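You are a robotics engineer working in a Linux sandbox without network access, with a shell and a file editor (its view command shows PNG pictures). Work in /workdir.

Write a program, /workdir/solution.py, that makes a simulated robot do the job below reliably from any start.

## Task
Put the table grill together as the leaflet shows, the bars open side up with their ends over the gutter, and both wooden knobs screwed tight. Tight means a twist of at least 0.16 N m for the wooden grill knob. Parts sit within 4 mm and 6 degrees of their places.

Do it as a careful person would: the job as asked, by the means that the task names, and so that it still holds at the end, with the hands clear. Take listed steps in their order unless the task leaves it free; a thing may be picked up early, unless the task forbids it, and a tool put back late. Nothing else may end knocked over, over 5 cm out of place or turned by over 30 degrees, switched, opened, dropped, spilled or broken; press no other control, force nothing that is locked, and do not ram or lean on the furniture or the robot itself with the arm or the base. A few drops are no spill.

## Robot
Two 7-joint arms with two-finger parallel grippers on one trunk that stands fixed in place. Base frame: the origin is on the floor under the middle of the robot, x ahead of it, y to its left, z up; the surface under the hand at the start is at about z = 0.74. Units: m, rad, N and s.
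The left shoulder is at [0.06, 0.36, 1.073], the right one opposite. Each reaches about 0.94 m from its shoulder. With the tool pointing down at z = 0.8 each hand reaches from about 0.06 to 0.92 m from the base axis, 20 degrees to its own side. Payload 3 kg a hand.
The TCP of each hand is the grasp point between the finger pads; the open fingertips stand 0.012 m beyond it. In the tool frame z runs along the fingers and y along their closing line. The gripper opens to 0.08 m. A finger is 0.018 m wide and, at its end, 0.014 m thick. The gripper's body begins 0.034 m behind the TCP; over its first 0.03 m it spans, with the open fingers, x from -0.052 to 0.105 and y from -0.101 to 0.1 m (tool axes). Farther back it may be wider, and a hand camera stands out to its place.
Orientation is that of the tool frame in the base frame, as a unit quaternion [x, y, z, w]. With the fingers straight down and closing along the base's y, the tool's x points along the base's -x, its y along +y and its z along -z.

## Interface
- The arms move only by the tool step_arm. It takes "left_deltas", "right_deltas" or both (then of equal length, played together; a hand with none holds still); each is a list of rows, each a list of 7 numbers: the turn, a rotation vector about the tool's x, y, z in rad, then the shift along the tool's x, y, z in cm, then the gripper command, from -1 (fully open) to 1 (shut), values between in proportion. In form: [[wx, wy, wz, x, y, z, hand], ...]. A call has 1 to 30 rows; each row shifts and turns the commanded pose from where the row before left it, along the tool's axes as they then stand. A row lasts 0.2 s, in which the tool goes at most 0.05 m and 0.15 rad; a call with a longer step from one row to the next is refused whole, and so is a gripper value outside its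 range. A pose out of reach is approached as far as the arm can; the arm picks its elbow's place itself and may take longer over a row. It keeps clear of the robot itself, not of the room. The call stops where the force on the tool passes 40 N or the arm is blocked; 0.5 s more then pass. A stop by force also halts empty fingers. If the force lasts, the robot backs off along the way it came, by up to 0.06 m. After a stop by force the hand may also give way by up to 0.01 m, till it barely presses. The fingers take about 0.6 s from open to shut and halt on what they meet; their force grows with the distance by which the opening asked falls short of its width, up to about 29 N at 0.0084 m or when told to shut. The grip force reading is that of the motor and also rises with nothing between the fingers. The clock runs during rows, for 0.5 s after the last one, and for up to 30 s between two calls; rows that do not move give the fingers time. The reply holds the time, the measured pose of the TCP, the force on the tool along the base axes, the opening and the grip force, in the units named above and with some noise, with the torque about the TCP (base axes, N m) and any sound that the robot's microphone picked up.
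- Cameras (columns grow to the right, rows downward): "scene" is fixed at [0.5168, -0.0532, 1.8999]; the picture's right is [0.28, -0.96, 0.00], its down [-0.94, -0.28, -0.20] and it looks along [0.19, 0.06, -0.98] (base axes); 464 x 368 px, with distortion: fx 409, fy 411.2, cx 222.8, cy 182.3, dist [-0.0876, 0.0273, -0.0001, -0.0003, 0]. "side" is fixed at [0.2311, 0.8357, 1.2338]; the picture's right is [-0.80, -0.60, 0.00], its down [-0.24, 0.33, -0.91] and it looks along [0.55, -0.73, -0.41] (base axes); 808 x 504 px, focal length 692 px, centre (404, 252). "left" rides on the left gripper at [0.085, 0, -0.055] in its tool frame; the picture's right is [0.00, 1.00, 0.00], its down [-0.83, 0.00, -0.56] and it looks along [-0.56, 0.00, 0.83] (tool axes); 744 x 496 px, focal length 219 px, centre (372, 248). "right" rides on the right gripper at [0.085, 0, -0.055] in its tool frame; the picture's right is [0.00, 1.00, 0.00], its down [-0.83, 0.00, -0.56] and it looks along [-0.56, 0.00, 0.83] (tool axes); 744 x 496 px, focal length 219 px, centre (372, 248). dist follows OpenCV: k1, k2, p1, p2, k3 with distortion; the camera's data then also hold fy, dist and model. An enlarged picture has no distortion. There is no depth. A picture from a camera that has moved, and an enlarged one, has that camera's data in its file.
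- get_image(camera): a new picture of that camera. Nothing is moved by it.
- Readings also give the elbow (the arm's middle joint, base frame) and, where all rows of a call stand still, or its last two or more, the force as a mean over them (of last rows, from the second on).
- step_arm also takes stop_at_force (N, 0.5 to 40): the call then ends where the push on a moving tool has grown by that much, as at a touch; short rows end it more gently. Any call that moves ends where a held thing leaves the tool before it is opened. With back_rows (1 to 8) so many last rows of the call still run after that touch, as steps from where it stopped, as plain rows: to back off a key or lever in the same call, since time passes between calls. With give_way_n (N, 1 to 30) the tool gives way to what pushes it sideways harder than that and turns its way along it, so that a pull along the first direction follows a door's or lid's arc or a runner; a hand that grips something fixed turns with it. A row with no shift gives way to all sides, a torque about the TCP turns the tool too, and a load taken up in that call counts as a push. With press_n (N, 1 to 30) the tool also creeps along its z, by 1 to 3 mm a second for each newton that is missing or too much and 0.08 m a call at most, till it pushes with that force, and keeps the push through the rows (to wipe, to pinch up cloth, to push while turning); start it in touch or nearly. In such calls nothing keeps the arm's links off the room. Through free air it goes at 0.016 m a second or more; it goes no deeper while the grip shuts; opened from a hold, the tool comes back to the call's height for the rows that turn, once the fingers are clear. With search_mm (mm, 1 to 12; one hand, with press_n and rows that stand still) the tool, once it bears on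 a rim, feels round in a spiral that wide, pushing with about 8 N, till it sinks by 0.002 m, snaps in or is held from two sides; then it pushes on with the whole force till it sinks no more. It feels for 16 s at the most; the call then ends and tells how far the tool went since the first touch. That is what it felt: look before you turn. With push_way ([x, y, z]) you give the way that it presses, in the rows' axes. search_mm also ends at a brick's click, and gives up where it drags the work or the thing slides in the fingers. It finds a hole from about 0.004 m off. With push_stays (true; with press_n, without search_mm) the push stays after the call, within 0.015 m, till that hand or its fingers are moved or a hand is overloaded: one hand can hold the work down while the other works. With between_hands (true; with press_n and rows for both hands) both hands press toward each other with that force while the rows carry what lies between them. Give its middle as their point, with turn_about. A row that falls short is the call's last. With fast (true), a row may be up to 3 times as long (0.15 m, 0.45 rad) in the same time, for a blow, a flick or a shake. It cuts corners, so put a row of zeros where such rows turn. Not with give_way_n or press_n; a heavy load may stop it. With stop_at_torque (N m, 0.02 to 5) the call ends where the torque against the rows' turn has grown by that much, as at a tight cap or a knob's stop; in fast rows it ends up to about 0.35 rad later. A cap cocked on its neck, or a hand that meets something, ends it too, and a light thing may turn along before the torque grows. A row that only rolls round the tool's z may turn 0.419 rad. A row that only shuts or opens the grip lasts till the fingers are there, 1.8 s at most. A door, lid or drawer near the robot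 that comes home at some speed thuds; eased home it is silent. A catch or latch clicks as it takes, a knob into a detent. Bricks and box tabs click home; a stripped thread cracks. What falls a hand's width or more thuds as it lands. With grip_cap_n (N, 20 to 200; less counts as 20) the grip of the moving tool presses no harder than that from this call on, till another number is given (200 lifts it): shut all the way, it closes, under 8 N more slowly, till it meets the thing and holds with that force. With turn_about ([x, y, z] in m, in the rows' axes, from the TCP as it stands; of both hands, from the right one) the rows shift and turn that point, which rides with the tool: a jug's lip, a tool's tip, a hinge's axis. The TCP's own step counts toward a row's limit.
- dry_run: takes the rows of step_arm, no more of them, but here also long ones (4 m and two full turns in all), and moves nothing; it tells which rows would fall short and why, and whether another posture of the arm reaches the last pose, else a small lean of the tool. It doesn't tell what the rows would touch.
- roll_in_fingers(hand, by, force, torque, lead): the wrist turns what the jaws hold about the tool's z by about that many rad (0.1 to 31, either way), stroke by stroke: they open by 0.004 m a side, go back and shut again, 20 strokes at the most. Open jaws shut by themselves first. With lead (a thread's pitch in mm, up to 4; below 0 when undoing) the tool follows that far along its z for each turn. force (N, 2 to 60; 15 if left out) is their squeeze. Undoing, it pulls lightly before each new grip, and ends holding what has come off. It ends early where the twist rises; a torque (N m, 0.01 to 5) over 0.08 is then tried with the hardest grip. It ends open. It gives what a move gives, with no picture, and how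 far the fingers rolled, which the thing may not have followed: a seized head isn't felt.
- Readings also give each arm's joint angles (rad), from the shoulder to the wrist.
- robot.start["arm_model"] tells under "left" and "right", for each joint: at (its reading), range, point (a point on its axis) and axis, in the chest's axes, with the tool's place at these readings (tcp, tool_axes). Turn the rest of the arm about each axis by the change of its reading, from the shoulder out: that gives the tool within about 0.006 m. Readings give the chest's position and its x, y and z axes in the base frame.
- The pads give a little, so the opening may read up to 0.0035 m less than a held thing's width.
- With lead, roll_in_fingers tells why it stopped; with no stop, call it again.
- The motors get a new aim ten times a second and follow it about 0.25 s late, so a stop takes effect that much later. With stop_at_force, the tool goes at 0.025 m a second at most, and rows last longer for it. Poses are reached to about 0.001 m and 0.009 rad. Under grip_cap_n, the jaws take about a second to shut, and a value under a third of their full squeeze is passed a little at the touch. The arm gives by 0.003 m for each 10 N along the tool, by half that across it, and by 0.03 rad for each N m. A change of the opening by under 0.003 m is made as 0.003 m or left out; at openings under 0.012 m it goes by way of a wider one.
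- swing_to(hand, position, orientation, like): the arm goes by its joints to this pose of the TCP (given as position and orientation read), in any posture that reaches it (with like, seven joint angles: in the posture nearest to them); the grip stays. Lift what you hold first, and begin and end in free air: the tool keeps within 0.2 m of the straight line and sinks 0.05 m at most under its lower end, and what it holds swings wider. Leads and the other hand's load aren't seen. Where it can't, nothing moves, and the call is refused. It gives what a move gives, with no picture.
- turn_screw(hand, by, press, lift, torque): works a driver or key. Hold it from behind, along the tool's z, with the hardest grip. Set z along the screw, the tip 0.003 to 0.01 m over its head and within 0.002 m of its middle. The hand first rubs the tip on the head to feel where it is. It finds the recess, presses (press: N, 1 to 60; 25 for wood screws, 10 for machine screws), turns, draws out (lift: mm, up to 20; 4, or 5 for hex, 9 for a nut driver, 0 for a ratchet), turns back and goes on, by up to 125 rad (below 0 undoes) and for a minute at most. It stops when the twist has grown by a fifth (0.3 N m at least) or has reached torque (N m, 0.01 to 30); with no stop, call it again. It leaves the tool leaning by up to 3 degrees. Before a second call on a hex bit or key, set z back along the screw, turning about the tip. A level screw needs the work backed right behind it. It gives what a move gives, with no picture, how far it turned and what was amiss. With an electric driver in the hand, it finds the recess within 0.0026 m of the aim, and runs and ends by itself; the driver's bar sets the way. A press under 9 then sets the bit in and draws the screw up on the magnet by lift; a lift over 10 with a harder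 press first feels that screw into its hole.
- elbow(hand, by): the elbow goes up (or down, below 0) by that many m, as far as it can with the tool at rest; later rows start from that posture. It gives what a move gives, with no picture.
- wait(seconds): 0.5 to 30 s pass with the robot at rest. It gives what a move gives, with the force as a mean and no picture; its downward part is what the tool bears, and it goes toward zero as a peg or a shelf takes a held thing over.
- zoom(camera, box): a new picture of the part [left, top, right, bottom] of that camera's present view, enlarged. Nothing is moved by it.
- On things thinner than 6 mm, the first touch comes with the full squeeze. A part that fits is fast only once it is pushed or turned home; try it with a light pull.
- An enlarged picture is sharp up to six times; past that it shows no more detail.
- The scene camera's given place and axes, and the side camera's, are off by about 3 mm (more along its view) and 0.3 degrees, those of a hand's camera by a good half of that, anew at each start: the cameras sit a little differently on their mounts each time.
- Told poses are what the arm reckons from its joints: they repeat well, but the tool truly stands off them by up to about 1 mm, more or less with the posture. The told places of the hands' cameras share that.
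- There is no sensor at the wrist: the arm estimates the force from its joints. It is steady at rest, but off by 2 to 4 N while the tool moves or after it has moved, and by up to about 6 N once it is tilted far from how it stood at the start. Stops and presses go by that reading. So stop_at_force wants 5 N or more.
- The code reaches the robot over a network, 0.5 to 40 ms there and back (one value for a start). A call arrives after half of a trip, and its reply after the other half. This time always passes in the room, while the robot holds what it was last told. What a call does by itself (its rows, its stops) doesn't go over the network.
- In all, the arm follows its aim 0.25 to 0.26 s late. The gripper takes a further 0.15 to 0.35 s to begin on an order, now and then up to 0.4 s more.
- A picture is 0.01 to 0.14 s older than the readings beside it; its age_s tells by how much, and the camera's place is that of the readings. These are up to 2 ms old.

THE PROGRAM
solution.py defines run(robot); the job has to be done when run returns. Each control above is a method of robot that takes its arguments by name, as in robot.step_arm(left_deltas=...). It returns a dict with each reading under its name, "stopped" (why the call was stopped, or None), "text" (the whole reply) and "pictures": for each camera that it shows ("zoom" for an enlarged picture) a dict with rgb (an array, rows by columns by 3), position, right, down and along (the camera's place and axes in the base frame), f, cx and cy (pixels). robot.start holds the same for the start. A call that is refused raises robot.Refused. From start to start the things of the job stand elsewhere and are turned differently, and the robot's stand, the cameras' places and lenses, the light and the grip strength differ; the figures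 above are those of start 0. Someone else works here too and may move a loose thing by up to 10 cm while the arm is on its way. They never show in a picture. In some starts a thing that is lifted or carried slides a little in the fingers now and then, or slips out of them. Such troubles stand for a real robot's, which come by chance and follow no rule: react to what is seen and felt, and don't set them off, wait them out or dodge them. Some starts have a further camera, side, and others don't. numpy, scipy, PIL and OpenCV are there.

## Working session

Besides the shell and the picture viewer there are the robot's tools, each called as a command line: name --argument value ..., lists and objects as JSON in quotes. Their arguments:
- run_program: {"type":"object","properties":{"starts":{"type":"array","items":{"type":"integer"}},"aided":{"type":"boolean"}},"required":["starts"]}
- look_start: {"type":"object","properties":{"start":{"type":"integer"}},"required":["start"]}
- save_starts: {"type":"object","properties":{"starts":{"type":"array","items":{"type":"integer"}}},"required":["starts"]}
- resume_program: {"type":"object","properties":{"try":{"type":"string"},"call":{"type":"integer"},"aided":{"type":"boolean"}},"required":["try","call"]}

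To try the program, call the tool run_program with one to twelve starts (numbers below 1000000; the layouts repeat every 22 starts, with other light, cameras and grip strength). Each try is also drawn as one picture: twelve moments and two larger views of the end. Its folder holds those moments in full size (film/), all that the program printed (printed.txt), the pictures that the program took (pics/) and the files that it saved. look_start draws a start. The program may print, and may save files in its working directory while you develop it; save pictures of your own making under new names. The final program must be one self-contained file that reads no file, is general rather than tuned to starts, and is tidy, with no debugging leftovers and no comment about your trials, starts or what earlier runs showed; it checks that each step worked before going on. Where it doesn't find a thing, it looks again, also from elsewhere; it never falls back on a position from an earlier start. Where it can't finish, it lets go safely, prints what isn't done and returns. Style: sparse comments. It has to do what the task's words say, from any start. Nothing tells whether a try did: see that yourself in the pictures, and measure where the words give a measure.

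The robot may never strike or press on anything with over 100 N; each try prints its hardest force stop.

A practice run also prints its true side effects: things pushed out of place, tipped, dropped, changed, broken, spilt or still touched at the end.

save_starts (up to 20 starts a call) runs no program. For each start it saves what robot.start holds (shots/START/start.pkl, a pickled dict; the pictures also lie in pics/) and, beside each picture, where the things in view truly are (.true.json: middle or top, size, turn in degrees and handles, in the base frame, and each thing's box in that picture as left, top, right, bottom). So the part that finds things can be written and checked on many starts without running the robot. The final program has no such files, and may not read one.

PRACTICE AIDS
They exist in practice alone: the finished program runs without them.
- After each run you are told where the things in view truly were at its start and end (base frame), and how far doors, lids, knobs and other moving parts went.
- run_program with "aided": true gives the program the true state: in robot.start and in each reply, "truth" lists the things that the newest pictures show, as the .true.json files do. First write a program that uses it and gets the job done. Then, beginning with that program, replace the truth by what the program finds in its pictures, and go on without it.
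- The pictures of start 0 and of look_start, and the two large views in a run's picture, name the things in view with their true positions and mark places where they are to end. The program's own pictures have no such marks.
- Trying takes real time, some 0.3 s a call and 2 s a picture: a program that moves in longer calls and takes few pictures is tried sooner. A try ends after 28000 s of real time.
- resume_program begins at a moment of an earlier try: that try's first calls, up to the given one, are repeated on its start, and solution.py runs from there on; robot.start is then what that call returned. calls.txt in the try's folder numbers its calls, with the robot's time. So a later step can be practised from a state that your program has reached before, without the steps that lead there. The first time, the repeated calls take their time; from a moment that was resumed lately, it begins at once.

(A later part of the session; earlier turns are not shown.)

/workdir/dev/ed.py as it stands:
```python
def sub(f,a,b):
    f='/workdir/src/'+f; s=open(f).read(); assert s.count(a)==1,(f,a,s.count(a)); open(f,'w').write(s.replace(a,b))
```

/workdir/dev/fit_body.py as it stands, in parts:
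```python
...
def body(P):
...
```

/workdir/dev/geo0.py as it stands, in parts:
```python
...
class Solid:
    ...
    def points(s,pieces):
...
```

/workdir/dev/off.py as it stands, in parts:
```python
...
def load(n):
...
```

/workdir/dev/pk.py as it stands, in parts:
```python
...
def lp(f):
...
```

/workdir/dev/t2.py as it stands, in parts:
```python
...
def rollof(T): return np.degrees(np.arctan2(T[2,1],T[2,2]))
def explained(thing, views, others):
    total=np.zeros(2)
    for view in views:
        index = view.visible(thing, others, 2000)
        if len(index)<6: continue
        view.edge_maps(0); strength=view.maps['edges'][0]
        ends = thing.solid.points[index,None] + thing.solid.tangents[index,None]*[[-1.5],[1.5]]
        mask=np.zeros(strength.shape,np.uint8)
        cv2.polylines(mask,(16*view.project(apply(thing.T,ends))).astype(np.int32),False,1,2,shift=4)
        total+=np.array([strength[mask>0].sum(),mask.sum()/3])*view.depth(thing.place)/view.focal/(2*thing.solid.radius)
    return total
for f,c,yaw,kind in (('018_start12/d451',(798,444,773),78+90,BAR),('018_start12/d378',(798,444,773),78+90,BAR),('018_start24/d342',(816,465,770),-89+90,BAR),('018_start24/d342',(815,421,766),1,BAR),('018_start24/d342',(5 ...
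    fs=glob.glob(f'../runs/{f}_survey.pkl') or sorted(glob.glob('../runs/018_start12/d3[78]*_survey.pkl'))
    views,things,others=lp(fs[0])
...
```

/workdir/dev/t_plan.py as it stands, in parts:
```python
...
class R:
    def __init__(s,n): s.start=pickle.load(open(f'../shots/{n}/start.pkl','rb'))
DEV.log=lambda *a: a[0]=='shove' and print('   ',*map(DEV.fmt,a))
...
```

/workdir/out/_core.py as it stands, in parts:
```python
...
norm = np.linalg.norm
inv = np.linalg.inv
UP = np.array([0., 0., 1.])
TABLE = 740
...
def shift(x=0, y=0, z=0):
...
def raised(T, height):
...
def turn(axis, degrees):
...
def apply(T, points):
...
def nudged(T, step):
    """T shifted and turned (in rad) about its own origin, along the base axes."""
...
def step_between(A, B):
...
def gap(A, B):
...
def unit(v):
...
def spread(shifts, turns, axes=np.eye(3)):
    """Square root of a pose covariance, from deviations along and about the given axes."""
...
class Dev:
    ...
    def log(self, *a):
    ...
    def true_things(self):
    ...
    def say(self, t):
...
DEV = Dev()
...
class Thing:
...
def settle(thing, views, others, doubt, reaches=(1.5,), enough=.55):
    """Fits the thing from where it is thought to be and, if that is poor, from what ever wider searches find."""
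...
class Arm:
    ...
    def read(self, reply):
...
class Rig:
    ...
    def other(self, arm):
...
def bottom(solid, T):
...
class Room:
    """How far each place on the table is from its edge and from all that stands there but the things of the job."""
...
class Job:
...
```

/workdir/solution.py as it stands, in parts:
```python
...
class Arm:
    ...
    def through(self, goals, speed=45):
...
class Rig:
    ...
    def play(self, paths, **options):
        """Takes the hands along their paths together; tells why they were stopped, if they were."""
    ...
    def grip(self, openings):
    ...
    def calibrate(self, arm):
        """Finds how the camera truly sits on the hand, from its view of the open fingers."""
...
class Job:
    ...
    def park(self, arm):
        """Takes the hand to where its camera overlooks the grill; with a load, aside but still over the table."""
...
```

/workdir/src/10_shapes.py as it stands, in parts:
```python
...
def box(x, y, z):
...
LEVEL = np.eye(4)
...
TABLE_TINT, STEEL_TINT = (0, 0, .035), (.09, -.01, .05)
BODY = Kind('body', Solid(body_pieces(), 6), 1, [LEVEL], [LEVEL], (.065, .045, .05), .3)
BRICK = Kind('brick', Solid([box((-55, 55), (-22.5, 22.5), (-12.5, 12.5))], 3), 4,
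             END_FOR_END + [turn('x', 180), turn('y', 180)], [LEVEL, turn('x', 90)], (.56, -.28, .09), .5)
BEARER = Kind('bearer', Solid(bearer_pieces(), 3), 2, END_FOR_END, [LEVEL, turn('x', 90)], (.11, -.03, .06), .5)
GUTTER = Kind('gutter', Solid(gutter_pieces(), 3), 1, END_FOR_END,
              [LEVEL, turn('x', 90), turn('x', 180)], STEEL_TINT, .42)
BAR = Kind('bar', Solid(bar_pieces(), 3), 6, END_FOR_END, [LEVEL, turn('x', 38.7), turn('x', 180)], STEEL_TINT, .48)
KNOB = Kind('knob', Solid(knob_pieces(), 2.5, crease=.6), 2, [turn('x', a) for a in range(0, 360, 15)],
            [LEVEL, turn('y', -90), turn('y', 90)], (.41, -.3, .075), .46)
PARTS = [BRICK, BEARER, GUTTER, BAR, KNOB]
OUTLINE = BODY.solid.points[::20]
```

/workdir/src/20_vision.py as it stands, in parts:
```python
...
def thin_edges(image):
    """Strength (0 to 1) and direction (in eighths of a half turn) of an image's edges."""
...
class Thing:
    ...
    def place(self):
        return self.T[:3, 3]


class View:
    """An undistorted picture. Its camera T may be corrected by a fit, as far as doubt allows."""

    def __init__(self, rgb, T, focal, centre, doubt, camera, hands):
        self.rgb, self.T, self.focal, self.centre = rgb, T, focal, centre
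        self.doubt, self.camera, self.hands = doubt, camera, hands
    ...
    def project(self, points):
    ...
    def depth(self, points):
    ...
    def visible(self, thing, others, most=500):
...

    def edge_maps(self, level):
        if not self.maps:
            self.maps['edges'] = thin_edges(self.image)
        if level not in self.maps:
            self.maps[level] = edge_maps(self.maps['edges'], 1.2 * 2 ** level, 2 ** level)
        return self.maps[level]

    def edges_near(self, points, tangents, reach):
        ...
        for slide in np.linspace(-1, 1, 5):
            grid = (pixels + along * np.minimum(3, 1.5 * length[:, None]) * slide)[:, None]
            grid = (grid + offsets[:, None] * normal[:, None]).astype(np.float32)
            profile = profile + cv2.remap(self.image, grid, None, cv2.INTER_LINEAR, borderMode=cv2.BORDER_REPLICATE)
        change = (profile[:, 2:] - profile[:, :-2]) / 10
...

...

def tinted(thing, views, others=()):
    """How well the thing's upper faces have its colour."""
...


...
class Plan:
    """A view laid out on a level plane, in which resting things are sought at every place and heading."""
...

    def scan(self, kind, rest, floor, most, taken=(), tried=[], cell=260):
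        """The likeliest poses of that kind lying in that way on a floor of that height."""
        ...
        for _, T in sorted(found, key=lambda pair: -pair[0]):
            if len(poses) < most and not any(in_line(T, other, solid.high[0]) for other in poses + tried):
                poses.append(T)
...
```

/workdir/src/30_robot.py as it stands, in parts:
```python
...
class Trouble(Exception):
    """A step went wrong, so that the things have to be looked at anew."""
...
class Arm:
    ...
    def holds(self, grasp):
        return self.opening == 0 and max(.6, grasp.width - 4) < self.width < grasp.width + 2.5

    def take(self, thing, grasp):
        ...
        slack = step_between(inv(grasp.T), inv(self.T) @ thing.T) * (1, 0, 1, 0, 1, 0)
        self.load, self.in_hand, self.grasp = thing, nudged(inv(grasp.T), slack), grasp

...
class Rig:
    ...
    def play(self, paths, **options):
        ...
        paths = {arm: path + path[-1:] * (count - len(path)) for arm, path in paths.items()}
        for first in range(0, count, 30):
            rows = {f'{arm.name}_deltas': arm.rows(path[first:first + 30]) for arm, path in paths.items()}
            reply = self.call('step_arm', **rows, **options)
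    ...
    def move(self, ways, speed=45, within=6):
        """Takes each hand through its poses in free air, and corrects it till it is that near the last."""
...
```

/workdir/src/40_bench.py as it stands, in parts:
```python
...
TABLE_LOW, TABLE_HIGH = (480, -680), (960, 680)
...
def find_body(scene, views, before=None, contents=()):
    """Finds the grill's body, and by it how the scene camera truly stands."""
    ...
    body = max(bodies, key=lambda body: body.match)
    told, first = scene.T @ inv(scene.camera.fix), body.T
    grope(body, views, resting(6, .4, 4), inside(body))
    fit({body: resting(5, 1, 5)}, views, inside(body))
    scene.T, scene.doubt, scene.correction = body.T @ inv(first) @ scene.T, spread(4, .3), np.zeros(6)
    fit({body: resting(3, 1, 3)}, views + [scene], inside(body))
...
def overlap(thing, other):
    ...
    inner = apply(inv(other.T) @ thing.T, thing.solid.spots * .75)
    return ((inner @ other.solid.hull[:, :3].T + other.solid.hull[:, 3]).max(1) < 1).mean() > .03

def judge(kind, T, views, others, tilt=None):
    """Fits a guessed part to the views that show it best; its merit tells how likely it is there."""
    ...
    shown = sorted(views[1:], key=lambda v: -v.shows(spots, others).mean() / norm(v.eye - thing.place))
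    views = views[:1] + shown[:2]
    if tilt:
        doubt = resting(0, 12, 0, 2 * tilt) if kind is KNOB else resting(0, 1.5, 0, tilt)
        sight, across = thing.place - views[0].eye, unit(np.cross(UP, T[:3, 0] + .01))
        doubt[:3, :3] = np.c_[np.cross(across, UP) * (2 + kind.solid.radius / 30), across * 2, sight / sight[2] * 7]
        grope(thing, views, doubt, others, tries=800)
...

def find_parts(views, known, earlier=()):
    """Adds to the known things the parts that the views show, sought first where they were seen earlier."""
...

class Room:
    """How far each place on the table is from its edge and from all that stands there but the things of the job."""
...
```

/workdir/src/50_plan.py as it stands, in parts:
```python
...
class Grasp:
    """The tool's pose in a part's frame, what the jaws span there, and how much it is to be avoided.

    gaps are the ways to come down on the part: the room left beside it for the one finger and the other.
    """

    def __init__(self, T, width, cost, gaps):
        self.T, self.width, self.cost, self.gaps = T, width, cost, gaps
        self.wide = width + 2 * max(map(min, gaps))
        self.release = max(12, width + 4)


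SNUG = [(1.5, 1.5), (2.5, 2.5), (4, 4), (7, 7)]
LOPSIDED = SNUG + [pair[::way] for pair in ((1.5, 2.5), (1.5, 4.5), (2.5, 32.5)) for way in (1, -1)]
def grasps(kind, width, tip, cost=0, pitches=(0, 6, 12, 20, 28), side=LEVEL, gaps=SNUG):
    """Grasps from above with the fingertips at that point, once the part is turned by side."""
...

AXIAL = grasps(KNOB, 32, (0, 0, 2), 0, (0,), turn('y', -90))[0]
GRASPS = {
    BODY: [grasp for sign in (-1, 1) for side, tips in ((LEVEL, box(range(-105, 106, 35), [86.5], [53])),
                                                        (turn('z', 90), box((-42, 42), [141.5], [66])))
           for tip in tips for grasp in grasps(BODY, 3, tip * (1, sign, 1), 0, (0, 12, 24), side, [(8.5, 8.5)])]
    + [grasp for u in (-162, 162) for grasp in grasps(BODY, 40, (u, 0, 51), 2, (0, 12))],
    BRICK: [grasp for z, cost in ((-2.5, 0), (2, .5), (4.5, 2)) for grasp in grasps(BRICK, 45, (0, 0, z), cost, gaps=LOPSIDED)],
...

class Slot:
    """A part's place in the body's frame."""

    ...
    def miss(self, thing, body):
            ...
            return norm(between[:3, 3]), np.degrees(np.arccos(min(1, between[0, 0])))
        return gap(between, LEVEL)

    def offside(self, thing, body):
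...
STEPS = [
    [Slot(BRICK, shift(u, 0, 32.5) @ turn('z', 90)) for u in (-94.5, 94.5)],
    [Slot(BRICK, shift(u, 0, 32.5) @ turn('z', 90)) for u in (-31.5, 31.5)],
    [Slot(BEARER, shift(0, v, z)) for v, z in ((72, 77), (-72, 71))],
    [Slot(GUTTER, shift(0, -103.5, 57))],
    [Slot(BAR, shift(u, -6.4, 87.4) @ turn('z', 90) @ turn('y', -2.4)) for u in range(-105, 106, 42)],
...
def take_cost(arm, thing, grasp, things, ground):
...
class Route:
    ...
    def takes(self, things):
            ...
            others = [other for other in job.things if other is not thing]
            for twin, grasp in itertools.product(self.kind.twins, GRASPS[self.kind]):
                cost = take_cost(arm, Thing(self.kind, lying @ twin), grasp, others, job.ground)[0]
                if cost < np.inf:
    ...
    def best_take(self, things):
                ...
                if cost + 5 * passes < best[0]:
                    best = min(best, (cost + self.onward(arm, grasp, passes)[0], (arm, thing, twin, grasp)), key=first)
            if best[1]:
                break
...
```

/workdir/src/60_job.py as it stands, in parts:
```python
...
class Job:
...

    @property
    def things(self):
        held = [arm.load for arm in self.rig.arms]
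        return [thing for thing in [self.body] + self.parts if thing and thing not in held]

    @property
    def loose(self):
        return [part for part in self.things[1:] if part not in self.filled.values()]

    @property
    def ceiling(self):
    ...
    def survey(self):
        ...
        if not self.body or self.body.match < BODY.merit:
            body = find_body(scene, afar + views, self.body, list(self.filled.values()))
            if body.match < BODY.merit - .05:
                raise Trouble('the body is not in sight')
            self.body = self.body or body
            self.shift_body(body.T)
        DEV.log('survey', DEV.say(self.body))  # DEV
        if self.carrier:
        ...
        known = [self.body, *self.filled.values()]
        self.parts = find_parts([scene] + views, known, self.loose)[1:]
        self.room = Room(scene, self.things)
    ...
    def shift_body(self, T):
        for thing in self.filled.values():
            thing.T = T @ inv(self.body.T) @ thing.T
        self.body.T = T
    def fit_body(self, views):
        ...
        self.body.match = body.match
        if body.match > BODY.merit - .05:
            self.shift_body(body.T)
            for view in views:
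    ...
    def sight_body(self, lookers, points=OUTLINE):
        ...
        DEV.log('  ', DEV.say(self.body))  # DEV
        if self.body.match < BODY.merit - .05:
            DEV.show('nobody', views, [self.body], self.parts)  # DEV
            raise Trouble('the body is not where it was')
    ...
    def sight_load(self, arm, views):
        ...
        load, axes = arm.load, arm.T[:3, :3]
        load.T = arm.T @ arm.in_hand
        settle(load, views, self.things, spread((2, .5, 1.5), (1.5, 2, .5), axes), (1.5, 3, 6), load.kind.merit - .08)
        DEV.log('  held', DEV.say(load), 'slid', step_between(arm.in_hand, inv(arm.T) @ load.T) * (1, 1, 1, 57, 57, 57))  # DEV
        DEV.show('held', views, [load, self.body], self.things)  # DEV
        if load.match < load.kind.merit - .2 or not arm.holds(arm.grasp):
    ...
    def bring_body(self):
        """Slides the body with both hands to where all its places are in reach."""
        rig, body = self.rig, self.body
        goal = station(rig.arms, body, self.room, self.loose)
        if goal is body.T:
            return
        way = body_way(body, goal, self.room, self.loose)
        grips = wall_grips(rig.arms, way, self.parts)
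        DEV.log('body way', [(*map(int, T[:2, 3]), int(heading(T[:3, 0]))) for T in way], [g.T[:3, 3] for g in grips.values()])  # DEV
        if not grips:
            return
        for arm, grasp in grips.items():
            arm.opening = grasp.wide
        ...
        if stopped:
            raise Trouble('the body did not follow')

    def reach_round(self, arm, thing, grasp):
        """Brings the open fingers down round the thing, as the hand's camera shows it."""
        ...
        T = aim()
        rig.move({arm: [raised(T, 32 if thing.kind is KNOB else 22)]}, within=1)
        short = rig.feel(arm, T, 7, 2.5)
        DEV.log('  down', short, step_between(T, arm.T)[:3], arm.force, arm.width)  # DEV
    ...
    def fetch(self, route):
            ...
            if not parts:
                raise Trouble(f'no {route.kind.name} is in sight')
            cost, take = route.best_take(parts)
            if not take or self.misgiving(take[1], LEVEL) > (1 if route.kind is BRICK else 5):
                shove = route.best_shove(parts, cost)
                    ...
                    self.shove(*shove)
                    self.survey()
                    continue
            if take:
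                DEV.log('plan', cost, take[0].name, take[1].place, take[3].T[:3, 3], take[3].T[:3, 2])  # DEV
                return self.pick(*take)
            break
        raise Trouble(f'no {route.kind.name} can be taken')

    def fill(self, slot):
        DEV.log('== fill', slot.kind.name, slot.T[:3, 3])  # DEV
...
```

```bash
cd /workdir && cp -r src out/src_018 && cd dev && cat > e1.py <<'E'
from ed import sub
# vision
sub('20_vision.py','''def tinted(thing, views, others=()):''','''def explained(thing, views, others):
    """How much of the pictures' edges the thing accounts for, less what it would by chance."""
    total = 0
    for view in views:
        index = view.visible(thing, others, 2000)
        ends = thing.solid.points[index, None] + thing.solid.tangents[index, None] * [[-1.5], [1.5]]
        drawn = np.zeros(view.size[::-1], np.uint8)
        cv2.polylines(drawn, (16 * view.project(apply(thing.T, ends))).astype(np.int32), False, 1, 2, shift=4)
        total += (view.edges[0][drawn > 0] - .08).sum() * view.depth(thing.place) / view.focal
    return total


def tinted(thing, views, others=()):''')
sub('20_vision.py','''    def edge_maps(self, level):
        if not self.maps:
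            self.maps['edges'] = thin_edges(self.image)
        if level not in self.maps:
            self.maps[level] = edge_maps(self.maps['edges'], 1.2 * 2 ** level, 2 ** level)
''','''    @property
    def edges(self):
        if not self.maps:
            self.maps['edges'] = thin_edges(self.image)
        return self.maps['edges']

    def edge_maps(self, level):
        if level not in self.maps:
            self.maps[level] = edge_maps(self.edges, 1.2 * 2 ** level, 2 ** level)
''')
sub('20_vision.py',"taken=(), tried=[], cell=260","taken=(), tried=(), cell=260")
sub('20_vision.py',"for other in poses + tried)","for other in (*poses, *tried))")
sub('20_vision.py','''            grid = (pixels + along * np.minimum(3, 1.5 * length[:, None]) * slide)[:, None]
            grid = (grid + offsets[:, None] * normal[:, None]).astype(np.float32)
            profile = profile + cv2.remap(self.image, grid, None,''','''            spots = (pixels + along * np.minimum(3, 1.5 * length[:, None]) * slide)[:, None]
            spots = (spots + offsets[:, None] * normal[:, None]).astype(np.float32)
            profile = profile + cv2.remap(self.image, spots, None,''')
sub('20_vision.py','''        return self.T[:3, 3]


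class View:''','''        return self.T[:3, 3]

    @property
    def tipped(self):
        return self.kind is not KNOB and max((self.T @ twin)[2, 2] for twin in self.kind.twins) < .97


class View:''')
sub('10_shapes.py','''PARTS = [BRICK, BEARER, GUTTER, BAR, KNOB]
''','''PARTS, STEEL = [BRICK, BEARER, GUTTER, BAR, KNOB], [BEARER, GUTTER, BAR]
''')
sub('10_shapes.py',"[LEVEL, turn('x', 38.7), turn('x', 180)], STEEL_TINT","[LEVEL, turn('x', 60), turn('x', 180)], STEEL_TINT")
sub('40_bench.py',".max(1) < 1).mean() > .03",".max(1) < 1).mean() > .07")
sub('40_bench.py',"across * 2, sight / sight[2] * 7]","across * 2, unit(sight) * 7]")
s=open('../src/40_bench.py').read()
a=s.index('def find_parts'); b=s.index('class Room')
s=s[:a]+'''def rolled_right(rivals, views, others, rolls=range(20, 360, 20)):
    """Of those guesses, and of the first rolled about its axis, the one that explains the most."""
    kind, T = rivals[0].kind, rivals[0].T
    rivals = rivals + [judge(kind, T @ turn('x', roll), views, others, 5) for roll in rolls]
    return max(rivals, key=lambda rival: explained(rival, views, others))


class Search:
    """Finds the parts that the views show besides the known things; the first view is the scene camera's."""
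    # For each round: how many ways of lying are tried, how tilted a part may be, and how high it lies.
    ROUNDS = [(1, 1, 11), (2, 1, 11), (3, 2, 11), (1, 5, 11), (3, 5, 30), (2, 5, 50), (2, 5, 78)]

    def __init__(self, views, known):
        self.views, self.known, self.guesses, self.weighed = views, known, [], set()
        for view in views:
            view.doubt = spread(0, 0)

    def likeliest(self, margin=0, spare=0):
        found = list(self.known)
        for guess in sorted(self.guesses, key=lambda guess: guess.kind.merit - guess.merit):
            wanted = sum(thing.kind is guess.kind for thing in found) < guess.kind.count + spare
            if wanted and guess.merit > guess.kind.merit + margin and not any(overlap(guess, thing) for thing in found):
                found.append(guess)
        return found

    def sure(self):
        return [thing for thing in self.likeliest(.06)
                if thing in self.known or thing in self.weighed or not (thing.kind in STEEL and thing.tipped)]

    def guess(self, kind, T, others, tilt):
        guess = judge(kind, T, self.views, others, tilt)
        self.guesses.append(guess)
        # A bearer looks much the same a notch farther on, and a knob end for end.
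        if kind is BEARER and guess.merit > .45:
            self.guesses += [judge(kind, guess.T @ shift(notch), self.views, others) for notch in (-42, 42)]
        if kind is KNOB and .2 < guess.merit < .6:
            self.guesses.append(judge(kind, guess.T @ turn('z', 180), self.views, others, max(tilt, 3)))

    def weigh_rolls(self):
        """A steel part's edges fit nearly as well in a wrong roll, so the doubtful ones are tried in all."""
        sure = self.sure()
        wanted = [kind for kind in STEEL if sum(thing.kind is kind for thing in sure) < kind.count]
        for guess in self.likeliest(-.1, 1):
            if guess.kind in wanted and guess in self.guesses and guess not in {*sure, *self.weighed}:
                rivals = [other for other in self.guesses if other.kind is guess.kind and overlap(guess, other)]
                best = rolled_right([guess] + rivals, self.views, sure)
                DEV.log('  weighed', DEV.say(guess), guess.merit, '->', DEV.say(best), best.merit)  # DEV
                self.guesses = [other for other in self.guesses if other in sure or other not in rivals] + [best]
                self.weighed.add(best)

    def run(self, earlier):
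        plan, tried = Plan(self.views[0], TABLE_LOW, TABLE_HIGH, TABLE + 32, 2), collections.defaultdict(list)
        self.guesses += [judge(thing.kind, thing.T, self.views, self.known) for thing in earlier]
        for rests, tilt, height in self.ROUNDS:
            sure, found = self.sure(), self.likeliest()
            masked = [thing for thing in sure if height < 20 or thing.kind is not BODY]
            for kind in PARTS:
                missing = kind.count - sum(thing.kind is kind for thing in (sure if height < 20 else found))
                for rest in kind.rests[:rests] * (missing > 0):
                    poses = plan.scan(kind, rest, TABLE + height, missing + 6, masked, tried[kind] * (tilt < 5))
                    tried[kind] += poses
                    for T in poses:
                        self.guess(kind, T, sure, tilt)
            if rests * tilt > 2:
                self.weigh_rolls()
        return self.likeliest()


'''+s[b:]
open('../src/40_bench.py','w').write(s)
sub('60_job.py',"find_parts([scene] + views, known, self.loose)[1:]","Search([scene] + views, known).run(self.loose)[1:]")
E
python3 e1.py && cat > t_find.py <<'E'
from pk import *
DEV.quiet=True; DEV.log=lambda *a: '-v' in sys.argv and print('   ',*map(DEV.fmt,a))
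for f in [a for a in sys.argv[1:] if a[0]!='-']:
    V,T,O=lp(f); t0=time.time()
    known=[T[0]]+[t for t in T[1:] if (abs(apply(inv(T[0].T),t.place)[:2])<(180,120)).all() and t.place[2]>768]
    found=Search(V,known).run(()); tr=DEV.true_things()
    e=lambda t:min(norm(u.place-t.place) for u in tr if u.kind is t.kind)
    print(f[8:],'%.0fs'%(time.time()-t0),'|'.join('%s %s/%d %.2f e%.0f'%(k.name[:3],sum(e(t)<7 for t in found if t.kind is k),k.count,min([t.merit for t in found if t.kind is k and e(t)<7 and t not in known]+[9]),max([e(t) for t in found if t.kind is k]+[0])) for k in PARTS),[DEV.say(t) for t in found if t.tipped],flush=True)
E
python3 t_find.py -v ../runs/018_start12/d451_survey.pkl ../runs/018_start12/d383_survey.pkl ../runs/018_start24/d342_survey.pkl ../runs/018_start25/d026_survey.pkl ../runs/018_start25/d342_survey.pkl 2>&1 | cut -c1-260
```

```text
      weighed bar [798.53 448.88 762.65] yaw 167.4 pitch -0.3 roll 61.2 m 0.46 err[  0.53   4.88 -10.35] 1 0.58 -> bar [797.22 443.16 774.79] yaw 167.4 pitch -0.0 roll -99.8 m 0.47 err[-0.78 -0.84  1.79] 1 0.58
018_start12/d451_survey.pkl 17s bri 4/4 9.00 e2|bea 2/2 9.00 e2|gut 1/1 9.00 e2|bar 6/6 0.58 e2|kno 2/2 0.58 e1 ['bar [797.22 443.16 774.79] yaw 167.4 pitch -0.0 roll -99.8 m 0.47 err[-0.78 -0.84  1.79] 1']
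      weighed bar [798.42 449.12 762.16] yaw 167.8 pitch 0.6 roll 61.6 m 0.43 err[  0.42   5.12 -10.84] 1 0.56 -> bar [797.13 443.49 774.41] yaw 167.5 pitch 0.1 roll -100.2 m 0.48 err[-0.87 -0.51  1.41] 0 0.59
018_start12/d383_survey.pkl 17s bri 4/4 9.00 e2|bea 2/2 9.00 e2|gut 1/1 9.00 e2|bar 6/6 0.59 e2|kno 2/2 0.60 e1 ['bar [797.13 443.49 774.41] yaw 167.5 pitch 0.1 roll -100.2 m 0.48 err[-0.87 -0.51  1.41] 0']
      weighed bar [580.88 535.26 753.43] yaw 91.5 pitch 0.9 roll 4.0 m 0.38 err[-0.12 -0.74  5.43] 1 0.53 -> bar [580.88 535.26 753.43] yaw 91.5 pitch 0.9 roll 4.0 m 0.38 err[-0.12 -0.74  5.43] 1 0.53
      weighed bar [816.65 460.28 767.65] yaw 1.0 pitch -0.3 roll 7.3 m 0.32 err[ 0.65 -4.72 -2.35] 0 0.47 -> bar [816.57 465.2  771.9 ] yaw 1.0 pitch -0.2 roll 72.6 m 0.52 err[0.57 0.2  1.9 ] 0 0.67
      weighed bar [585.14 535.58 771.44] yaw -88.3 pitch 2.1 roll 58.8 m 0.25 err[ 4.14 -0.42 23.44] 2 0.40 -> bar [580.98 534.89 754.25] yaw -88.5 pitch -0.8 roll -3.9 m 0.35 err[-0.02 -1.11  6.25] 1 0.50
      weighed bar [ 725.75 -502.18  763.14] yaw 0.3 pitch 0.7 roll -177.6 m 0.29 err[ 100.75 -468.18  -64.86] 1 0.39 -> bar [ 725.75 -502.18  763.14] yaw 0.3 pitch 0.7 roll -177.6 m 0.29 err[ 100.75 -468.18  -64.86] 1 0.39
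018_start24/d342_survey.pkl 32s bri 4/4 9.00 e2|bea 2/2 9.00 e1|gut 1/1 9.00 e1|bar 6/6 0.53 e5|kno 2/2 0.57 e1 ['bar [816.57 465.2  771.9 ] yaw 1.0 pitch -0.2 roll 72.6 m 0.52 err[0.57 0.2  1.9 ] 0']
      weighed gutter [ 751.01 -391.05  765.77] yaw 180.0 pitch -0.3 roll -172.6 m 0.43 err[ 1.01 -1.05  3.77] 0 0.58 -> gutter [ 750.95 -390.03  763.63] yaw -0.3 pitch -0.3 roll -0.0 m 0.32 err[ 0.95 -0.03  1.63] 0 0.47
      weighed bar [808.89 349.55 770.39] yaw 4.1 pitch 0.8 roll 0.6 m 0.39 err[ 0.89 -0.45  4.39] 1 0.54 -> bar [808.84 349.66 770.08] yaw 4.1 pitch 0.6 roll 1.4 m 0.39 err[ 0.84 -0.34  4.08] 1 0.54
      weighed bar [816.88 236.96 769.52] yaw 4.1 pitch -0.2 roll 0.7 m 0.38 err[-0.12 -0.04  3.52] 0 0.53 -> bar [816.95 236.96 769.28] yaw 4.2 pitch -0.1 roll -0.2 m 0.37 err[-0.05 -0.04  3.28] 0 0.52
      weighed bar [821.64 243.78 747.26] yaw 4.1 pitch 0.4 roll 178.3 m 0.26 err[  4.64   6.78 -18.74] 0 0.41 -> bar [816.97 237.01 769.17] yaw 4.1 pitch -0.1 roll -1.7 m 0.38 err[-0.03  0.01  3.17] 0 0.53
      weighed gutter [ 762.55 -627.48  750.96] yaw 0.6 pitch 1.1 roll -177.6 m 0.19 err[  12.55 -237.48  -11.04] 1 0.34 -> gutter [ 762.4  -626.85  748.13] yaw 0.4 pitch 0.5 roll 129.7 m 0.19 err[  12.4  -236.85  -13.87] 1 0.34
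      weighed bar [ 727.51 -631.58  765.3 ] yaw 0.2 pitch 0.0 roll 57.0 m 0.26 err[ -91.49 -830.58   -0.7 ] 4 0.41 -> bar [ 727.77 -634.68  762.11] yaw 0.9 pitch 1.6 roll -165.8 m 0.27 err[ -91.23 -833.68   -3.89] 3 0.42
018_start25/d026_survey.pkl 55s bri 4/4 0.69 e2|bea 2/2 0.63 e2|gut 1/1 0.50 e3|bar 6/6 0.53 e4|kno 2/2 0.58 e3 []
018_start25/d342_survey.pkl 8s bri 4/4 9.00 e3|bea 2/2 9.00 e2|gut 1/1 0.53 e1|bar 6/6 0.56 e3|kno 2/2 0.64 e2 []
```

```bash
cd /workdir/dev && cat > e2.py <<'E'
from ed import sub
sub('10_shapes.py',"STEEL_TINT, .42)","STEEL_TINT, .4)")
sub('50_plan.py','''    gaps are the ways to come down on the part: the room left beside it for the one finger and the other.
    """

    def __init__(self, T, width, cost, gaps):
        self.T, self.width, self.cost, self.gaps = T, width, cost, gaps
        self.wide = width + 2 * max(map(min, gaps))
        self.release = max(12, width + 4)
''','''    gaps are the ways to come down on the part: the room left beside it for the one finger and the other.
    Shutting may turn the part, into the grasp that this one becomes or, where that is open, by an unknown roll.
    """

    def __init__(self, T, width, cost, gaps):
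        self.T, self.width, self.cost, self.gaps = T, width, cost, gaps
        self.wide = width + 2 * max(map(min, gaps))
        self.release = max(12, width + 4)
        self.becomes, self.rolls = self, False
''')
sub('50_plan.py','''AXIAL = grasps(''','''def righting(kind, width, y, z):
    """Pinches on the sheet of a part that leans over, which set it upright as they shut."""
    found = []
    for side in (turn('x', 25), turn('x', 45)):
        sheet = apply(side, box([0], (y - width / 2, y + width / 2), (z, kind.solid.high[2])))[:, 1]
        tip = np.array([0, sheet.mean(), bottom(kind.solid, side) + z - kind.solid.low[2]])
        for grasp in grasps(kind, np.ptp(sheet), tip, 2, (0, 12, 24), side, [(3, 3)]):
            grasp.becomes = Grasp(shift(*(0, y, z) - tip) @ side @ grasp.T, width, 0, [(3, 3)])
            found.append(grasp)
    return found


def across(kind, rolls, offsets):
    """Grasps over the whole width of a part that has rolled over, for passing it to the other hand."""
    found = []
    for side, x in itertools.product((turn('x', roll) for roll in rolls), offsets):
        corners = apply(side, kind.solid.corners)
        low, high = corners.min(0), corners.max(0)
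        tip = x, (low[1] + high[1]) / 2, max(low[2] + .5, high[2] - 18)
        found += grasps(kind, high[1] - low[1], tip, 4 + abs(x) / 40, (0, 20), side)
    for grasp in found:
        grasp.rolls = kind is not BRICK
    return found


AXIAL = grasps(''')
sub('50_plan.py','''class Slot:
''','''RESCUES = {
    BRICK: across(BRICK, [90], (0, 30)),
    BEARER: righting(BEARER, 4, 0, 2.5) + across(BEARER, (70, 90, 110), (0, -42, 42)),
    GUTTER: righting(GUTTER, 2.4, 13.5, -2) + across(GUTTER, (70, 90, 110, 180), (0, -25, 25)),
    BAR: righting(BAR, 2, 10.9, 1.6) + across(BAR, range(60, 181, 20), (0, -35, 35)),
}


class Slot:
''')
sub('50_plan.py','''}


RESCUES = {''','''}
RESCUES = {''')
sub('50_plan.py','''            for twin, grasp in itertools.product(self.kind.twins, GRASPS[self.kind]):
                cost = take_cost(''','''            usable = GRASPS[self.kind] + (RESCUES[self.kind] if thing.tipped else [])
            for twin, grasp in itertools.product(self.kind.twins, usable):
                cost = take_cost(''')
sub('50_plan.py','''                    best = min(best, (cost + self.onward(arm, grasp, passes)[0], (arm, thing, twin, grasp)), key=first)
''','''                    cost += self.onward(arm, grasp.becomes, passes)[0]
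                    best = min(best, (cost, (arm, thing, twin, grasp)), key=first)
''')
sub('50_plan.py','''        return gap(between, LEVEL)
''','''        step = step_between(LEVEL, between)
        # A bar's roll shows poorly, and its notches leave it none.
        return norm(step[:3]), np.degrees(norm(step[3:] * (.5 if self.kind is BAR else 1, 1, 1)))
''')
sub('30_robot.py','''        return self.opening == 0 and max(.6, grasp.width - 4) < self.width < grasp.width + 2.5
''','''        width, leeway = grasp.becomes.width, 5 * grasp.rolls
        return self.opening == 0 and max(.6, width - 4 - leeway) < self.width < width + 2.5 + leeway
''')
sub('30_robot.py',"thing, nudged(inv(grasp.T), slack), grasp","thing, nudged(inv(grasp.becomes.T), slack), grasp.becomes")
E
python3 e2.py && cat > t_resc.py <<'E'
from pk import *
class R:
    def __init__(s,n): s.start=pickle.load(open(f'../shots/{n}/start.pkl','rb'))
DEV.quiet=True
V,T,O=lp('../runs/018_start12/d451_survey.pkl')
job=Job(R(12)); job.body=T[0]; job.room=Room(V[0],T)
job.ground=ConvexHull(np.array([[520,-520],[920,-520],[920,520],[520,520]])).equations
for kind,slot,rolls,places in ((BAR,STEPS[4][0],(20,39,55,73,100,135,180),((798,444,757,-12),(640,420,740,80))),(GUTTER,STEPS[3][0],(90,180),((750,-390,751,0),)),(BEARER,STEPS[2][0],(30,60,90),((750,-440,751,0),)),(BRICK,STEPS[1][0],(90,),((700,-350,751,0),))):
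    for x,y,z,yaw in places:
        for r in rolls:
            P=turn('z',yaw)@turn('x',r); P=shift(x,y,z-bottom(kind.solid,P))@P
            th=Thing(kind,P); k=[s for st in STEPS for s in st].index(slot)
            job.parts=[th]+[Thing(s.kind,job.body.T@s.T) for s in [s for st in STEPS for s in st if s.kind is kind or PARTS.index(s.kind)<PARTS.index(kind)] if s is not slot]
            t0=time.time(); route=Route(job,slot); cost,take=route.best_take([th]); s=''
            if take:
                arm,_,twin,g=take; s='%s w%.1f %s tool %s'%(arm.name,g.width,g.T[:3,3].round(),(th.T@twin@g.T)[:3,2]); g=g.becomes
                for passes in (2,1):
                    st=route.onward(arm,g,passes)[1]
                    if st: arm,g=job.rig.other(arm),st[1]; s+=' -> %s %s %s'%(arm.name,g.T[:3,3].round(),g.T[:3,2])
            print(kind.name,(x,y,z),r,'cost %.1f'%cost,s,'%.0fs'%(time.time()-t0),flush=True)
E
python3 t_resc.py
```

```text
bar (798, 444, 757) 20 cost 4.6 left w2.0 [-0. 11. 14.] tool [ 0.07  0.33 -0.94] 0s
bar (798, 444, 757) 39 cost 5.6 left w6.4 [-0. 13.  7.] tool [-0.02 -0.1  -0.99] 0s
bar (798, 444, 757) 55 cost 5.7 left w6.4 [-0. 13.  7.] tool [ 0.04  0.17 -0.98] 0s
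bar (798, 444, 757) 73 cost 7.3 left w6.4 [-0. 13.  7.] tool [ 0.1   0.46 -0.88] 0s
bar (798, 444, 757) 100 cost 18.1 left w19.1 [-39.   7.  -0.] tool [ 0.33 -0.07 -0.94] -> right [ 2. 11. 14.] [-0.21  0.   -0.98] 2s
bar (798, 444, 757) 135 cost 18.7 left w23.3 [-35.   3.   1.] tool [-0.02 -0.09 -1.  ] -> right [-0. 11. 14.] [ 0.  0. -1.] 3s
bar (798, 444, 757) 180 cost 18.6 left w24.0 [-35.   0.  -4.] tool [ 0. -0. -1.] -> right [-0. 11. 14.] [ 0.  0. -1.] 2s
bar (640, 420, 740) 20 cost 4.9 left w2.0 [-0. 11. 14.] tool [-0.34  0.06 -0.94] 0s
bar (640, 420, 740) 39 cost 5.4 left w6.4 [-0. 13.  7.] tool [ 0.1  -0.02 -0.99] 0s
bar (640, 420, 740) 55 cost 5.9 left w6.4 [-0. 13.  7.] tool [-0.17  0.03 -0.98] 0s
bar (640, 420, 740) 73 cost 18.7 left w19.1 [39.  8.  2.] tool [ 0.05 -0.36 -0.93] -> right [ 2. 11. 14.] [-0.21  0.   -0.98] 3s
bar (640, 420, 740) 100 cost 18.7 left w19.1 [35.  6.  0.] tool [ 0.  0. -1.] -> right [-6. 11. 15.] [ 0.47  0.   -0.88] 2s
bar (640, 420, 740) 135 cost 18.6 left w23.3 [-35.   3.   1.] tool [ 0.09 -0.02 -1.  ] -> right [-0. 11. 14.] [ 0.  0. -1.] 4s
bar (640, 420, 740) 180 cost 18.6 left w24.0 [-35.   0.  -4.] tool [ 0.  0. -1.] -> right [-0. 11. 14.] [ 0.  0. -1.] 2s
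gutter (750, -390, 751) 90 cost 18.1 right w22.0 [-29.   9.   0.] tool [ 0.34  0.   -0.94] -> left [-4. 14. 11.] [ 0.34 -0.   -0.94] 5s
gutter (750, -390, 751) 180 cost 17.6 right w29.0 [25.  0. -5.] tool [ 0. -0. -1.] -> left [ 0. 14. 10.] [-0.  0. -1.] 2s
bearer (750, -440, 751) 30 cost 5.2 right w8.9 [-0.  3. 15.] tool [ 0.    0.09 -1.  ] 0s
bearer (750, -440, 751) 60 cost 6.4 right w11.7 [-0.  8. 17.] tool [ 0.    0.26 -0.97] 0s
bearer (750, -440, 751) 90 cost 19.3 right w30.0 [-42.  10.   0.] tool [ 0.  0. -1.] -> left [-6.  0. 15.] [ 0.47  0.   -0.88] 2s
brick (700, -350, 751) 90 cost 18.4 right w25.0 [34. 17.  0.] tool [ 0.34 -0.   -0.94] -> left [ 2.  0. 15.] [-0.21  0.   -0.98] 1s
```

```bash
cd /workdir/dev && cat > e3.py <<'E'
from ed import sub
sub('40_bench.py',"    views = views[:1] + shown[:2]\n","    views = [copy.copy(view) for view in views[:1] + shown[:2]]\n")
sub('40_bench.py',"    told, first = scene.T @ inv(scene.camera.fix), body.T","    told, rough = scene.T @ inv(scene.camera.fix), body.T")
sub('40_bench.py',"body.T @ inv(first) @ scene.T","body.T @ inv(rough) @ scene.T")
sub('30_robot.py','''        for first in range(0, count, 30):
            rows = {f'{arm.name}_deltas': arm.rows(path[first:first + 30])''','''        for row in range(0, count, 30):
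            rows = {f'{arm.name}_deltas': arm.rows(path[row:row + 30])''')
sub('50_plan.py','''            usable = GRASPS[self.kind] + (RESCUES[self.kind] if thing.tipped else [])
            for twin, grasp in itertools.product(self.kind.twins, usable):
''','''            usable = list(itertools.product(self.kind.twins, GRASPS[self.kind]))
            if thing.tipped:
                usable += [(twin, grasp) for twin, grasp in itertools.product(self.kind.twins, RESCUES[self.kind])
                           if abs((lying @ twin @ grasp.T)[2, 1]) < .27]
            for twin, grasp in usable:
''')
sub('60_job.py','''    @property
    def ceiling(self):''','''    @property
    def aboard(self):
        """The parts that lie in or on the body, in their places or not."""
        return [part for part in self.things[1:] if bottom(part.solid, part.T) > TABLE + 15
                and (abs(apply(inv(self.body.T), part.place)[:2]) < (192, 123)).all()]

    @property
    def ceiling(self):''')
sub('60_job.py','''            body = find_body(scene, afar + views, self.body, list(self.filled.values()))
            if body.match < BODY.merit - .05:
                raise Trouble('the body is not in sight')
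            self.body = self.body or body
            self.shift_body(body.T)
''','''            body = find_body(scene, afar + views, self.body, self.aboard)
            if body.match > max(BODY.merit - .05, self.body.match if self.body else 0):
                self.body = self.body or body
                self.shift_body(body.T)
            elif not self.body or self.body.match < BODY.merit - .1:
                raise Trouble('the body is not in sight')
''')
sub('60_job.py',"        for thing in self.filled.values():\n            thing.T = T @","        for thing in self.aboard:\n            thing.T = T @")
sub('60_job.py',"        if body.match > BODY.merit - .05:\n","        if body.match > BODY.merit - .1:\n")
sub('60_job.py',"        if self.body.match < BODY.merit - .05:\n            DEV","        if self.body.match < BODY.merit - .1:\n            DEV")
sub('60_job.py','''        load.T = arm.T @ arm.in_hand
        settle(''','''        load.T = arm.T @ arm.in_hand
        if arm.grasp.rolls:
            load.T = rolled_right([load], views, self.things, range(-30, 31, 15)).T
        settle(''')
sub('60_job.py','''        """Slides the body with both hands to where all its places are in reach."""
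        rig, body = self.rig, self.body
        goal = station(rig.arms, body, self.room, self.loose)
        if goal is body.T:
            return
        way = body_way(body, goal, self.room, self.loose)
''','''        """Slides the body with both hands to where all its places are in reach; tells whether it did."""
        rig, body, aboard = self.rig, self.body, self.aboard
        around = [part for part in self.loose if part not in aboard]
        goal = station(rig.arms, body, self.room, around)
        if goal is body.T:
            return False
        way = body_way(body, goal, self.room, around)
''')
sub('60_job.py',"        if not grips:\n            return\n","        if not grips:\n            return False\n")
sub('60_job.py',"            raise Trouble('the body did not follow')\n","            raise Trouble('the body did not follow')\n        return True\n")
sub('60_job.py','''        rig.move({arm: [raised(T, 32 if thing.kind is KNOB else 22)]}, within=1)
''','''        between_jaws = unit(UP - T[2, 1] * T[:3, 1])
        rig.move({arm: [shift(*between_jaws * (32 if thing.kind is KNOB else 22)) @ T]}, within=1)
''')
sub('60_job.py','''                raise Trouble(f'no {route.kind.name} is in sight')
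''','''                raise Trouble(f'no {route.kind.name} is in sight')
            parts = [part for part in parts if part in self.aboard] or parts
''')
sub('60_job.py','''                return self.pick(*take)
            break
''','''                return self.pick(*take)
            if not self.bring_body():
                break
            route.known.clear()
''')
sub('60_job.py','''        self.survey()
        for step in STEPS:
            slots = [slot for slot in step if slot in self.undone]
            if slots and not self.carrier:
                self.bring_body()
''','''        self.survey()
        if not self.filled and not self.carrier:
            self.bring_body()
        for step in STEPS:
            slots = [slot for slot in step if slot in self.undone]
''')
E
python3 e3.py && cat build.py && python3 build.py && grep -n "resume\|robot.start" ../src/*.py | head
```

```text
import glob,sys,re
def text(dev=True,upto='99'):
    s=''.join(open(f).read() for f in sorted(glob.glob('/workdir/src/[0-9]*.py')) if f.split('/')[-1][:2]<=upto and (dev or 'dev' not in f.split('/')[-1]))
    if not dev: s=''.join(l for l in s.splitlines(True) if not l.rstrip().endswith('# DEV'))
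    return s
if __name__=='__main__':
    open('/workdir/solution.py','w').write(text('final' not in sys.argv))
../src/30_robot.py:148:        self.arms = self.left, self.right = Arm('left', robot.start), Arm('right', robot.start)
../src/30_robot.py:149:        self.scene = Camera('scene', robot.start['pictures']['scene'])
```

```bash
cd /workdir/dev && cat > tail_resume.py <<'E'


_run = run
def run(robot):
    global Job
    start = dict(robot.start)
    if 'arm_model' not in start:
        start.update(robot.wait(seconds=.5))
        start['arm_model'] = pickle.load(open('/workdir/shots/0/start.pkl', 'rb'))['arm_model']
        start['pictures'] = {}
        for cam in ('left', 'right', 'scene'):
            reply = robot.get_image(camera=cam); start['pictures'][cam] = reply['pictures'][cam]
        DEV.truth = reply['truth']
    class Shim:
        def __getattr__(self, name): return start if name == 'start' else getattr(robot, name)
    job = Job(Shim())
    job.rig.grip({arm: 80 if arm.width > 20 or arm.width < 1 else 12 for arm in job.rig.arms})
    job.rig.play({arm: arm.through([raised(arm.T, 70)]) for arm in job.rig.arms if arm.T[2, 3] < 900} or {job.rig.left: [job.rig.left.T]})
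    for arm in job.rig.arms:
        arm.opening = 80; job.park(arm); job.rig.calibrate(arm)
    DEV.truth = robot.get_image(camera='scene')['truth']
    true = DEV.true_things()
    job.body = [t for t in true if t.kind is BODY][0]
    for step in STEPS:
        for slot in step:
            for t in true:
                if t.kind is slot.kind and norm(t.place - (job.body.T @ slot.T)[:3, 3]) < 6:
                    t.T = job.body.T @ slot.T; job.filled[slot] = t; job.parts.append(t)
    if any(s.kind is BAR for s in job.filled):
        for slot in STEPS[0] + STEPS[1] + STEPS[2]:
            if slot not in job.filled:
                t = Thing(slot.kind, job.body.T @ slot.T); job.filled[slot] = t; job.parts.append(t)
    job.ground = ConvexHull(np.array([[530, -520], [920, -520], [920, 560], [530, 560]])).equations
    def once(views):
        job.body.match = 0; del job.fit_body
    job.fit_body = once
    DEV.log('resumed', len(job.filled))
    Job = lambda robot: job
    _run(robot)
E
cat tail_resume.py >> ../solution.py
```

```text
(no output)
```

resume_program --try "018_start24" --call 317 --aided true

```text
start 24: the program crashed; ended at 463 s after 0 calls; force stops 0; side effects: none; picture: runs/019_start24/film.png
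truly, at the start (base frame, m): table grill body middle [0.675, 0.076, 0.781], turned -90.0 degrees; grill bar middle [0.813, 0.535, 0.766], turned -89.0 degrees; grill bar middle [0.581, 0.536, 0.748], turned -178.0 degrees; grill bar middle [0.814, 0.459, 0.766], turned -89.0 degrees; grill bar middle [0.815, 0.421, 0.766], turned -89.0 degrees; grill bar middle [0.815, 0.383, 0.766], turned -89.0 degrees; grill bar middle [0.816, 0.345, 0.766], turned -89.0 degrees; notched bearer middle [0.75, -0.155, 0.766], turned 0.0 degrees; notched bearer middle [0.75, -0.192, 0.766], turned 0.0 degrees; grease gutter middle [0.75, -0.24, 0.762], turned 0.0 degrees; fire brick middle [0.678, -0.294, 0.763], turned -90.0 degrees; fire brick middle [0.678, -0.358, 0.763], turned -90.0 degrees; fire brick middle [0.822, -0.294, 0.763], turned -90.0 degrees; fire brick middle [0.822, -0.358, 0.763], turned -90.0 degrees; wooden grill knob middle [0.652, 0.52, 0.767], turned -26.0 degrees; wooden grill knob middle [0.648, 0.333, 0.767], turned 150.0 degrees
truly, at the end (base frame, m): table grill body middle [0.615, 0.071, 0.781], turned -90.0 degrees; grill bar middle [0.813, 0.535, 0.766], turned -89.0 degrees; grill bar middle [0.581, 0.536, 0.748], turned -178.0 degrees; grill bar middle [0.816, 0.465, 0.77], turned -89.0 degrees; grill bar middle [0.815, 0.421, 0.766], turned -89.0 degrees; grill bar middle [0.815, 0.383, 0.766], turned -89.0 degrees; grill bar middle [0.625, -0.034, 0.828], turned -90.0 degrees; notched bearer middle [0.704, 0.071, 0.817], turned 90.0 degrees; notched bearer middle [0.56, 0.071, 0.811], turned 90.0 degrees; grease gutter middle [0.53, 0.073, 0.797], turned 90.0 degrees; fire brick middle [0.632, -0.025, 0.772], turned -90.0 degrees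; fire brick middle [0.631, 0.039, 0.772], turned -90.0 degrees; fire brick middle [0.633, 0.164, 0.772], turned -90.0 degrees; fire brick middle [0.633, 0.103, 0.772], turned -91.0 degrees; wooden grill knob middle [0.656, 0.528, 0.767], turned 64.0 degrees; wooden grill knob middle [0.653, 0.341, 0.767], turned 60.0 degrees
Traceback (most recent call last):
  File "solution.py", line 2104, in run
    job = Job(Shim())
  File "solution.py", line 1600, in __init__
    self.rig = Rig(robot)
               ~~~^^^^^^^
  File "solution.py", line 882, in __init__
    self.arms = self.left, self.right = Arm('left', robot.start), Arm('right', robot.start)
                                        ~~~^^^^^^^^^^^^^^^^^^^^^
  File "solution.py", line 784, in __init__
    self.camera = Camera(name, start['pictures'][name])
                               ~~~~~~~~~~~~~~~~~^^^^^^
KeyError: 'left'
```

```bash
cd /workdir/dev && sed -i "s/if 'arm_model' not in start:/if 'left' not in start['pictures']:/; /shots\/0/d" tail_resume.py && python3 build.py && cat tail_resume.py >> ../solution.py
```

```text
(no output)
```

resume_program --try "018_start24" --call 317 --aided true

```text
start 24: the program ran to its end; ended at 1325 s after 362 calls; force stops 0; side effects: none; picture: runs/020_start24/film.png
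truly, at the start (base frame, m): table grill body middle [0.675, 0.076, 0.781], turned -90.0 degrees; grill bar middle [0.813, 0.535, 0.766], turned -89.0 degrees; grill bar middle [0.581, 0.536, 0.748], turned -178.0 degrees; grill bar middle [0.814, 0.459, 0.766], turned -89.0 degrees; grill bar middle [0.815, 0.421, 0.766], turned -89.0 degrees; grill bar middle [0.815, 0.383, 0.766], turned -89.0 degrees; grill bar middle [0.816, 0.345, 0.766], turned -89.0 degrees; notched bearer middle [0.75, -0.155, 0.766], turned 0.0 degrees; notched bearer middle [0.75, -0.192, 0.766], turned 0.0 degrees; grease gutter middle [0.75, -0.24, 0.762], turned 0.0 degrees; fire brick middle [0.678, -0.294, 0.763], turned -90.0 degrees; fire brick middle [0.678, -0.358, 0.763], turned -90.0 degrees; fire brick middle [0.822, -0.294, 0.763], turned -90.0 degrees; fire brick middle [0.822, -0.358, 0.763], turned -90.0 degrees; wooden grill knob middle [0.652, 0.52, 0.767], turned -26.0 degrees; wooden grill knob middle [0.648, 0.333, 0.767], turned 150.0 degrees
truly, at the end (base frame, m): table grill body middle [0.615, 0.07, 0.781], turned -91.0 degrees; grill bar middle [0.625, 0.091, 0.828], turned -90.0 degrees; grill bar middle [0.625, 0.133, 0.828], turned -90.0 degrees; grill bar middle [0.628, 0.175, 0.828], turned 90.0 degrees; grill bar middle [0.624, 0.007, 0.828], turned -90.0 degrees; grill bar middle [0.624, 0.049, 0.828], turned -90.0 degrees; grill bar middle [0.625, -0.035, 0.828], turned -90.0 degrees; notched bearer middle [0.704, 0.07, 0.817], turned 89.0 degrees; notched bearer middle [0.56, 0.071, 0.811], turned 89.0 degrees; grease gutter middle [0.529, 0.073, 0.797], turned 90.0 degrees; fire brick middle [0.631, -0.026, 0.772], turned -91.0 degrees; fire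 brick middle [0.631, 0.039, 0.772], turned -90.0 degrees; fire brick middle [0.633, 0.164, 0.772], turned -91.0 degrees; fire brick middle [0.633, 0.103, 0.772], turned -91.0 degrees; wooden grill knob middle [0.634, 0.243, 0.828], turned 124.0 degrees; wooden grill knob middle [0.63, -0.103, 0.828], turned 171.0 degrees
the fingers did not get round the bar
the fingers did not get round the bar
```

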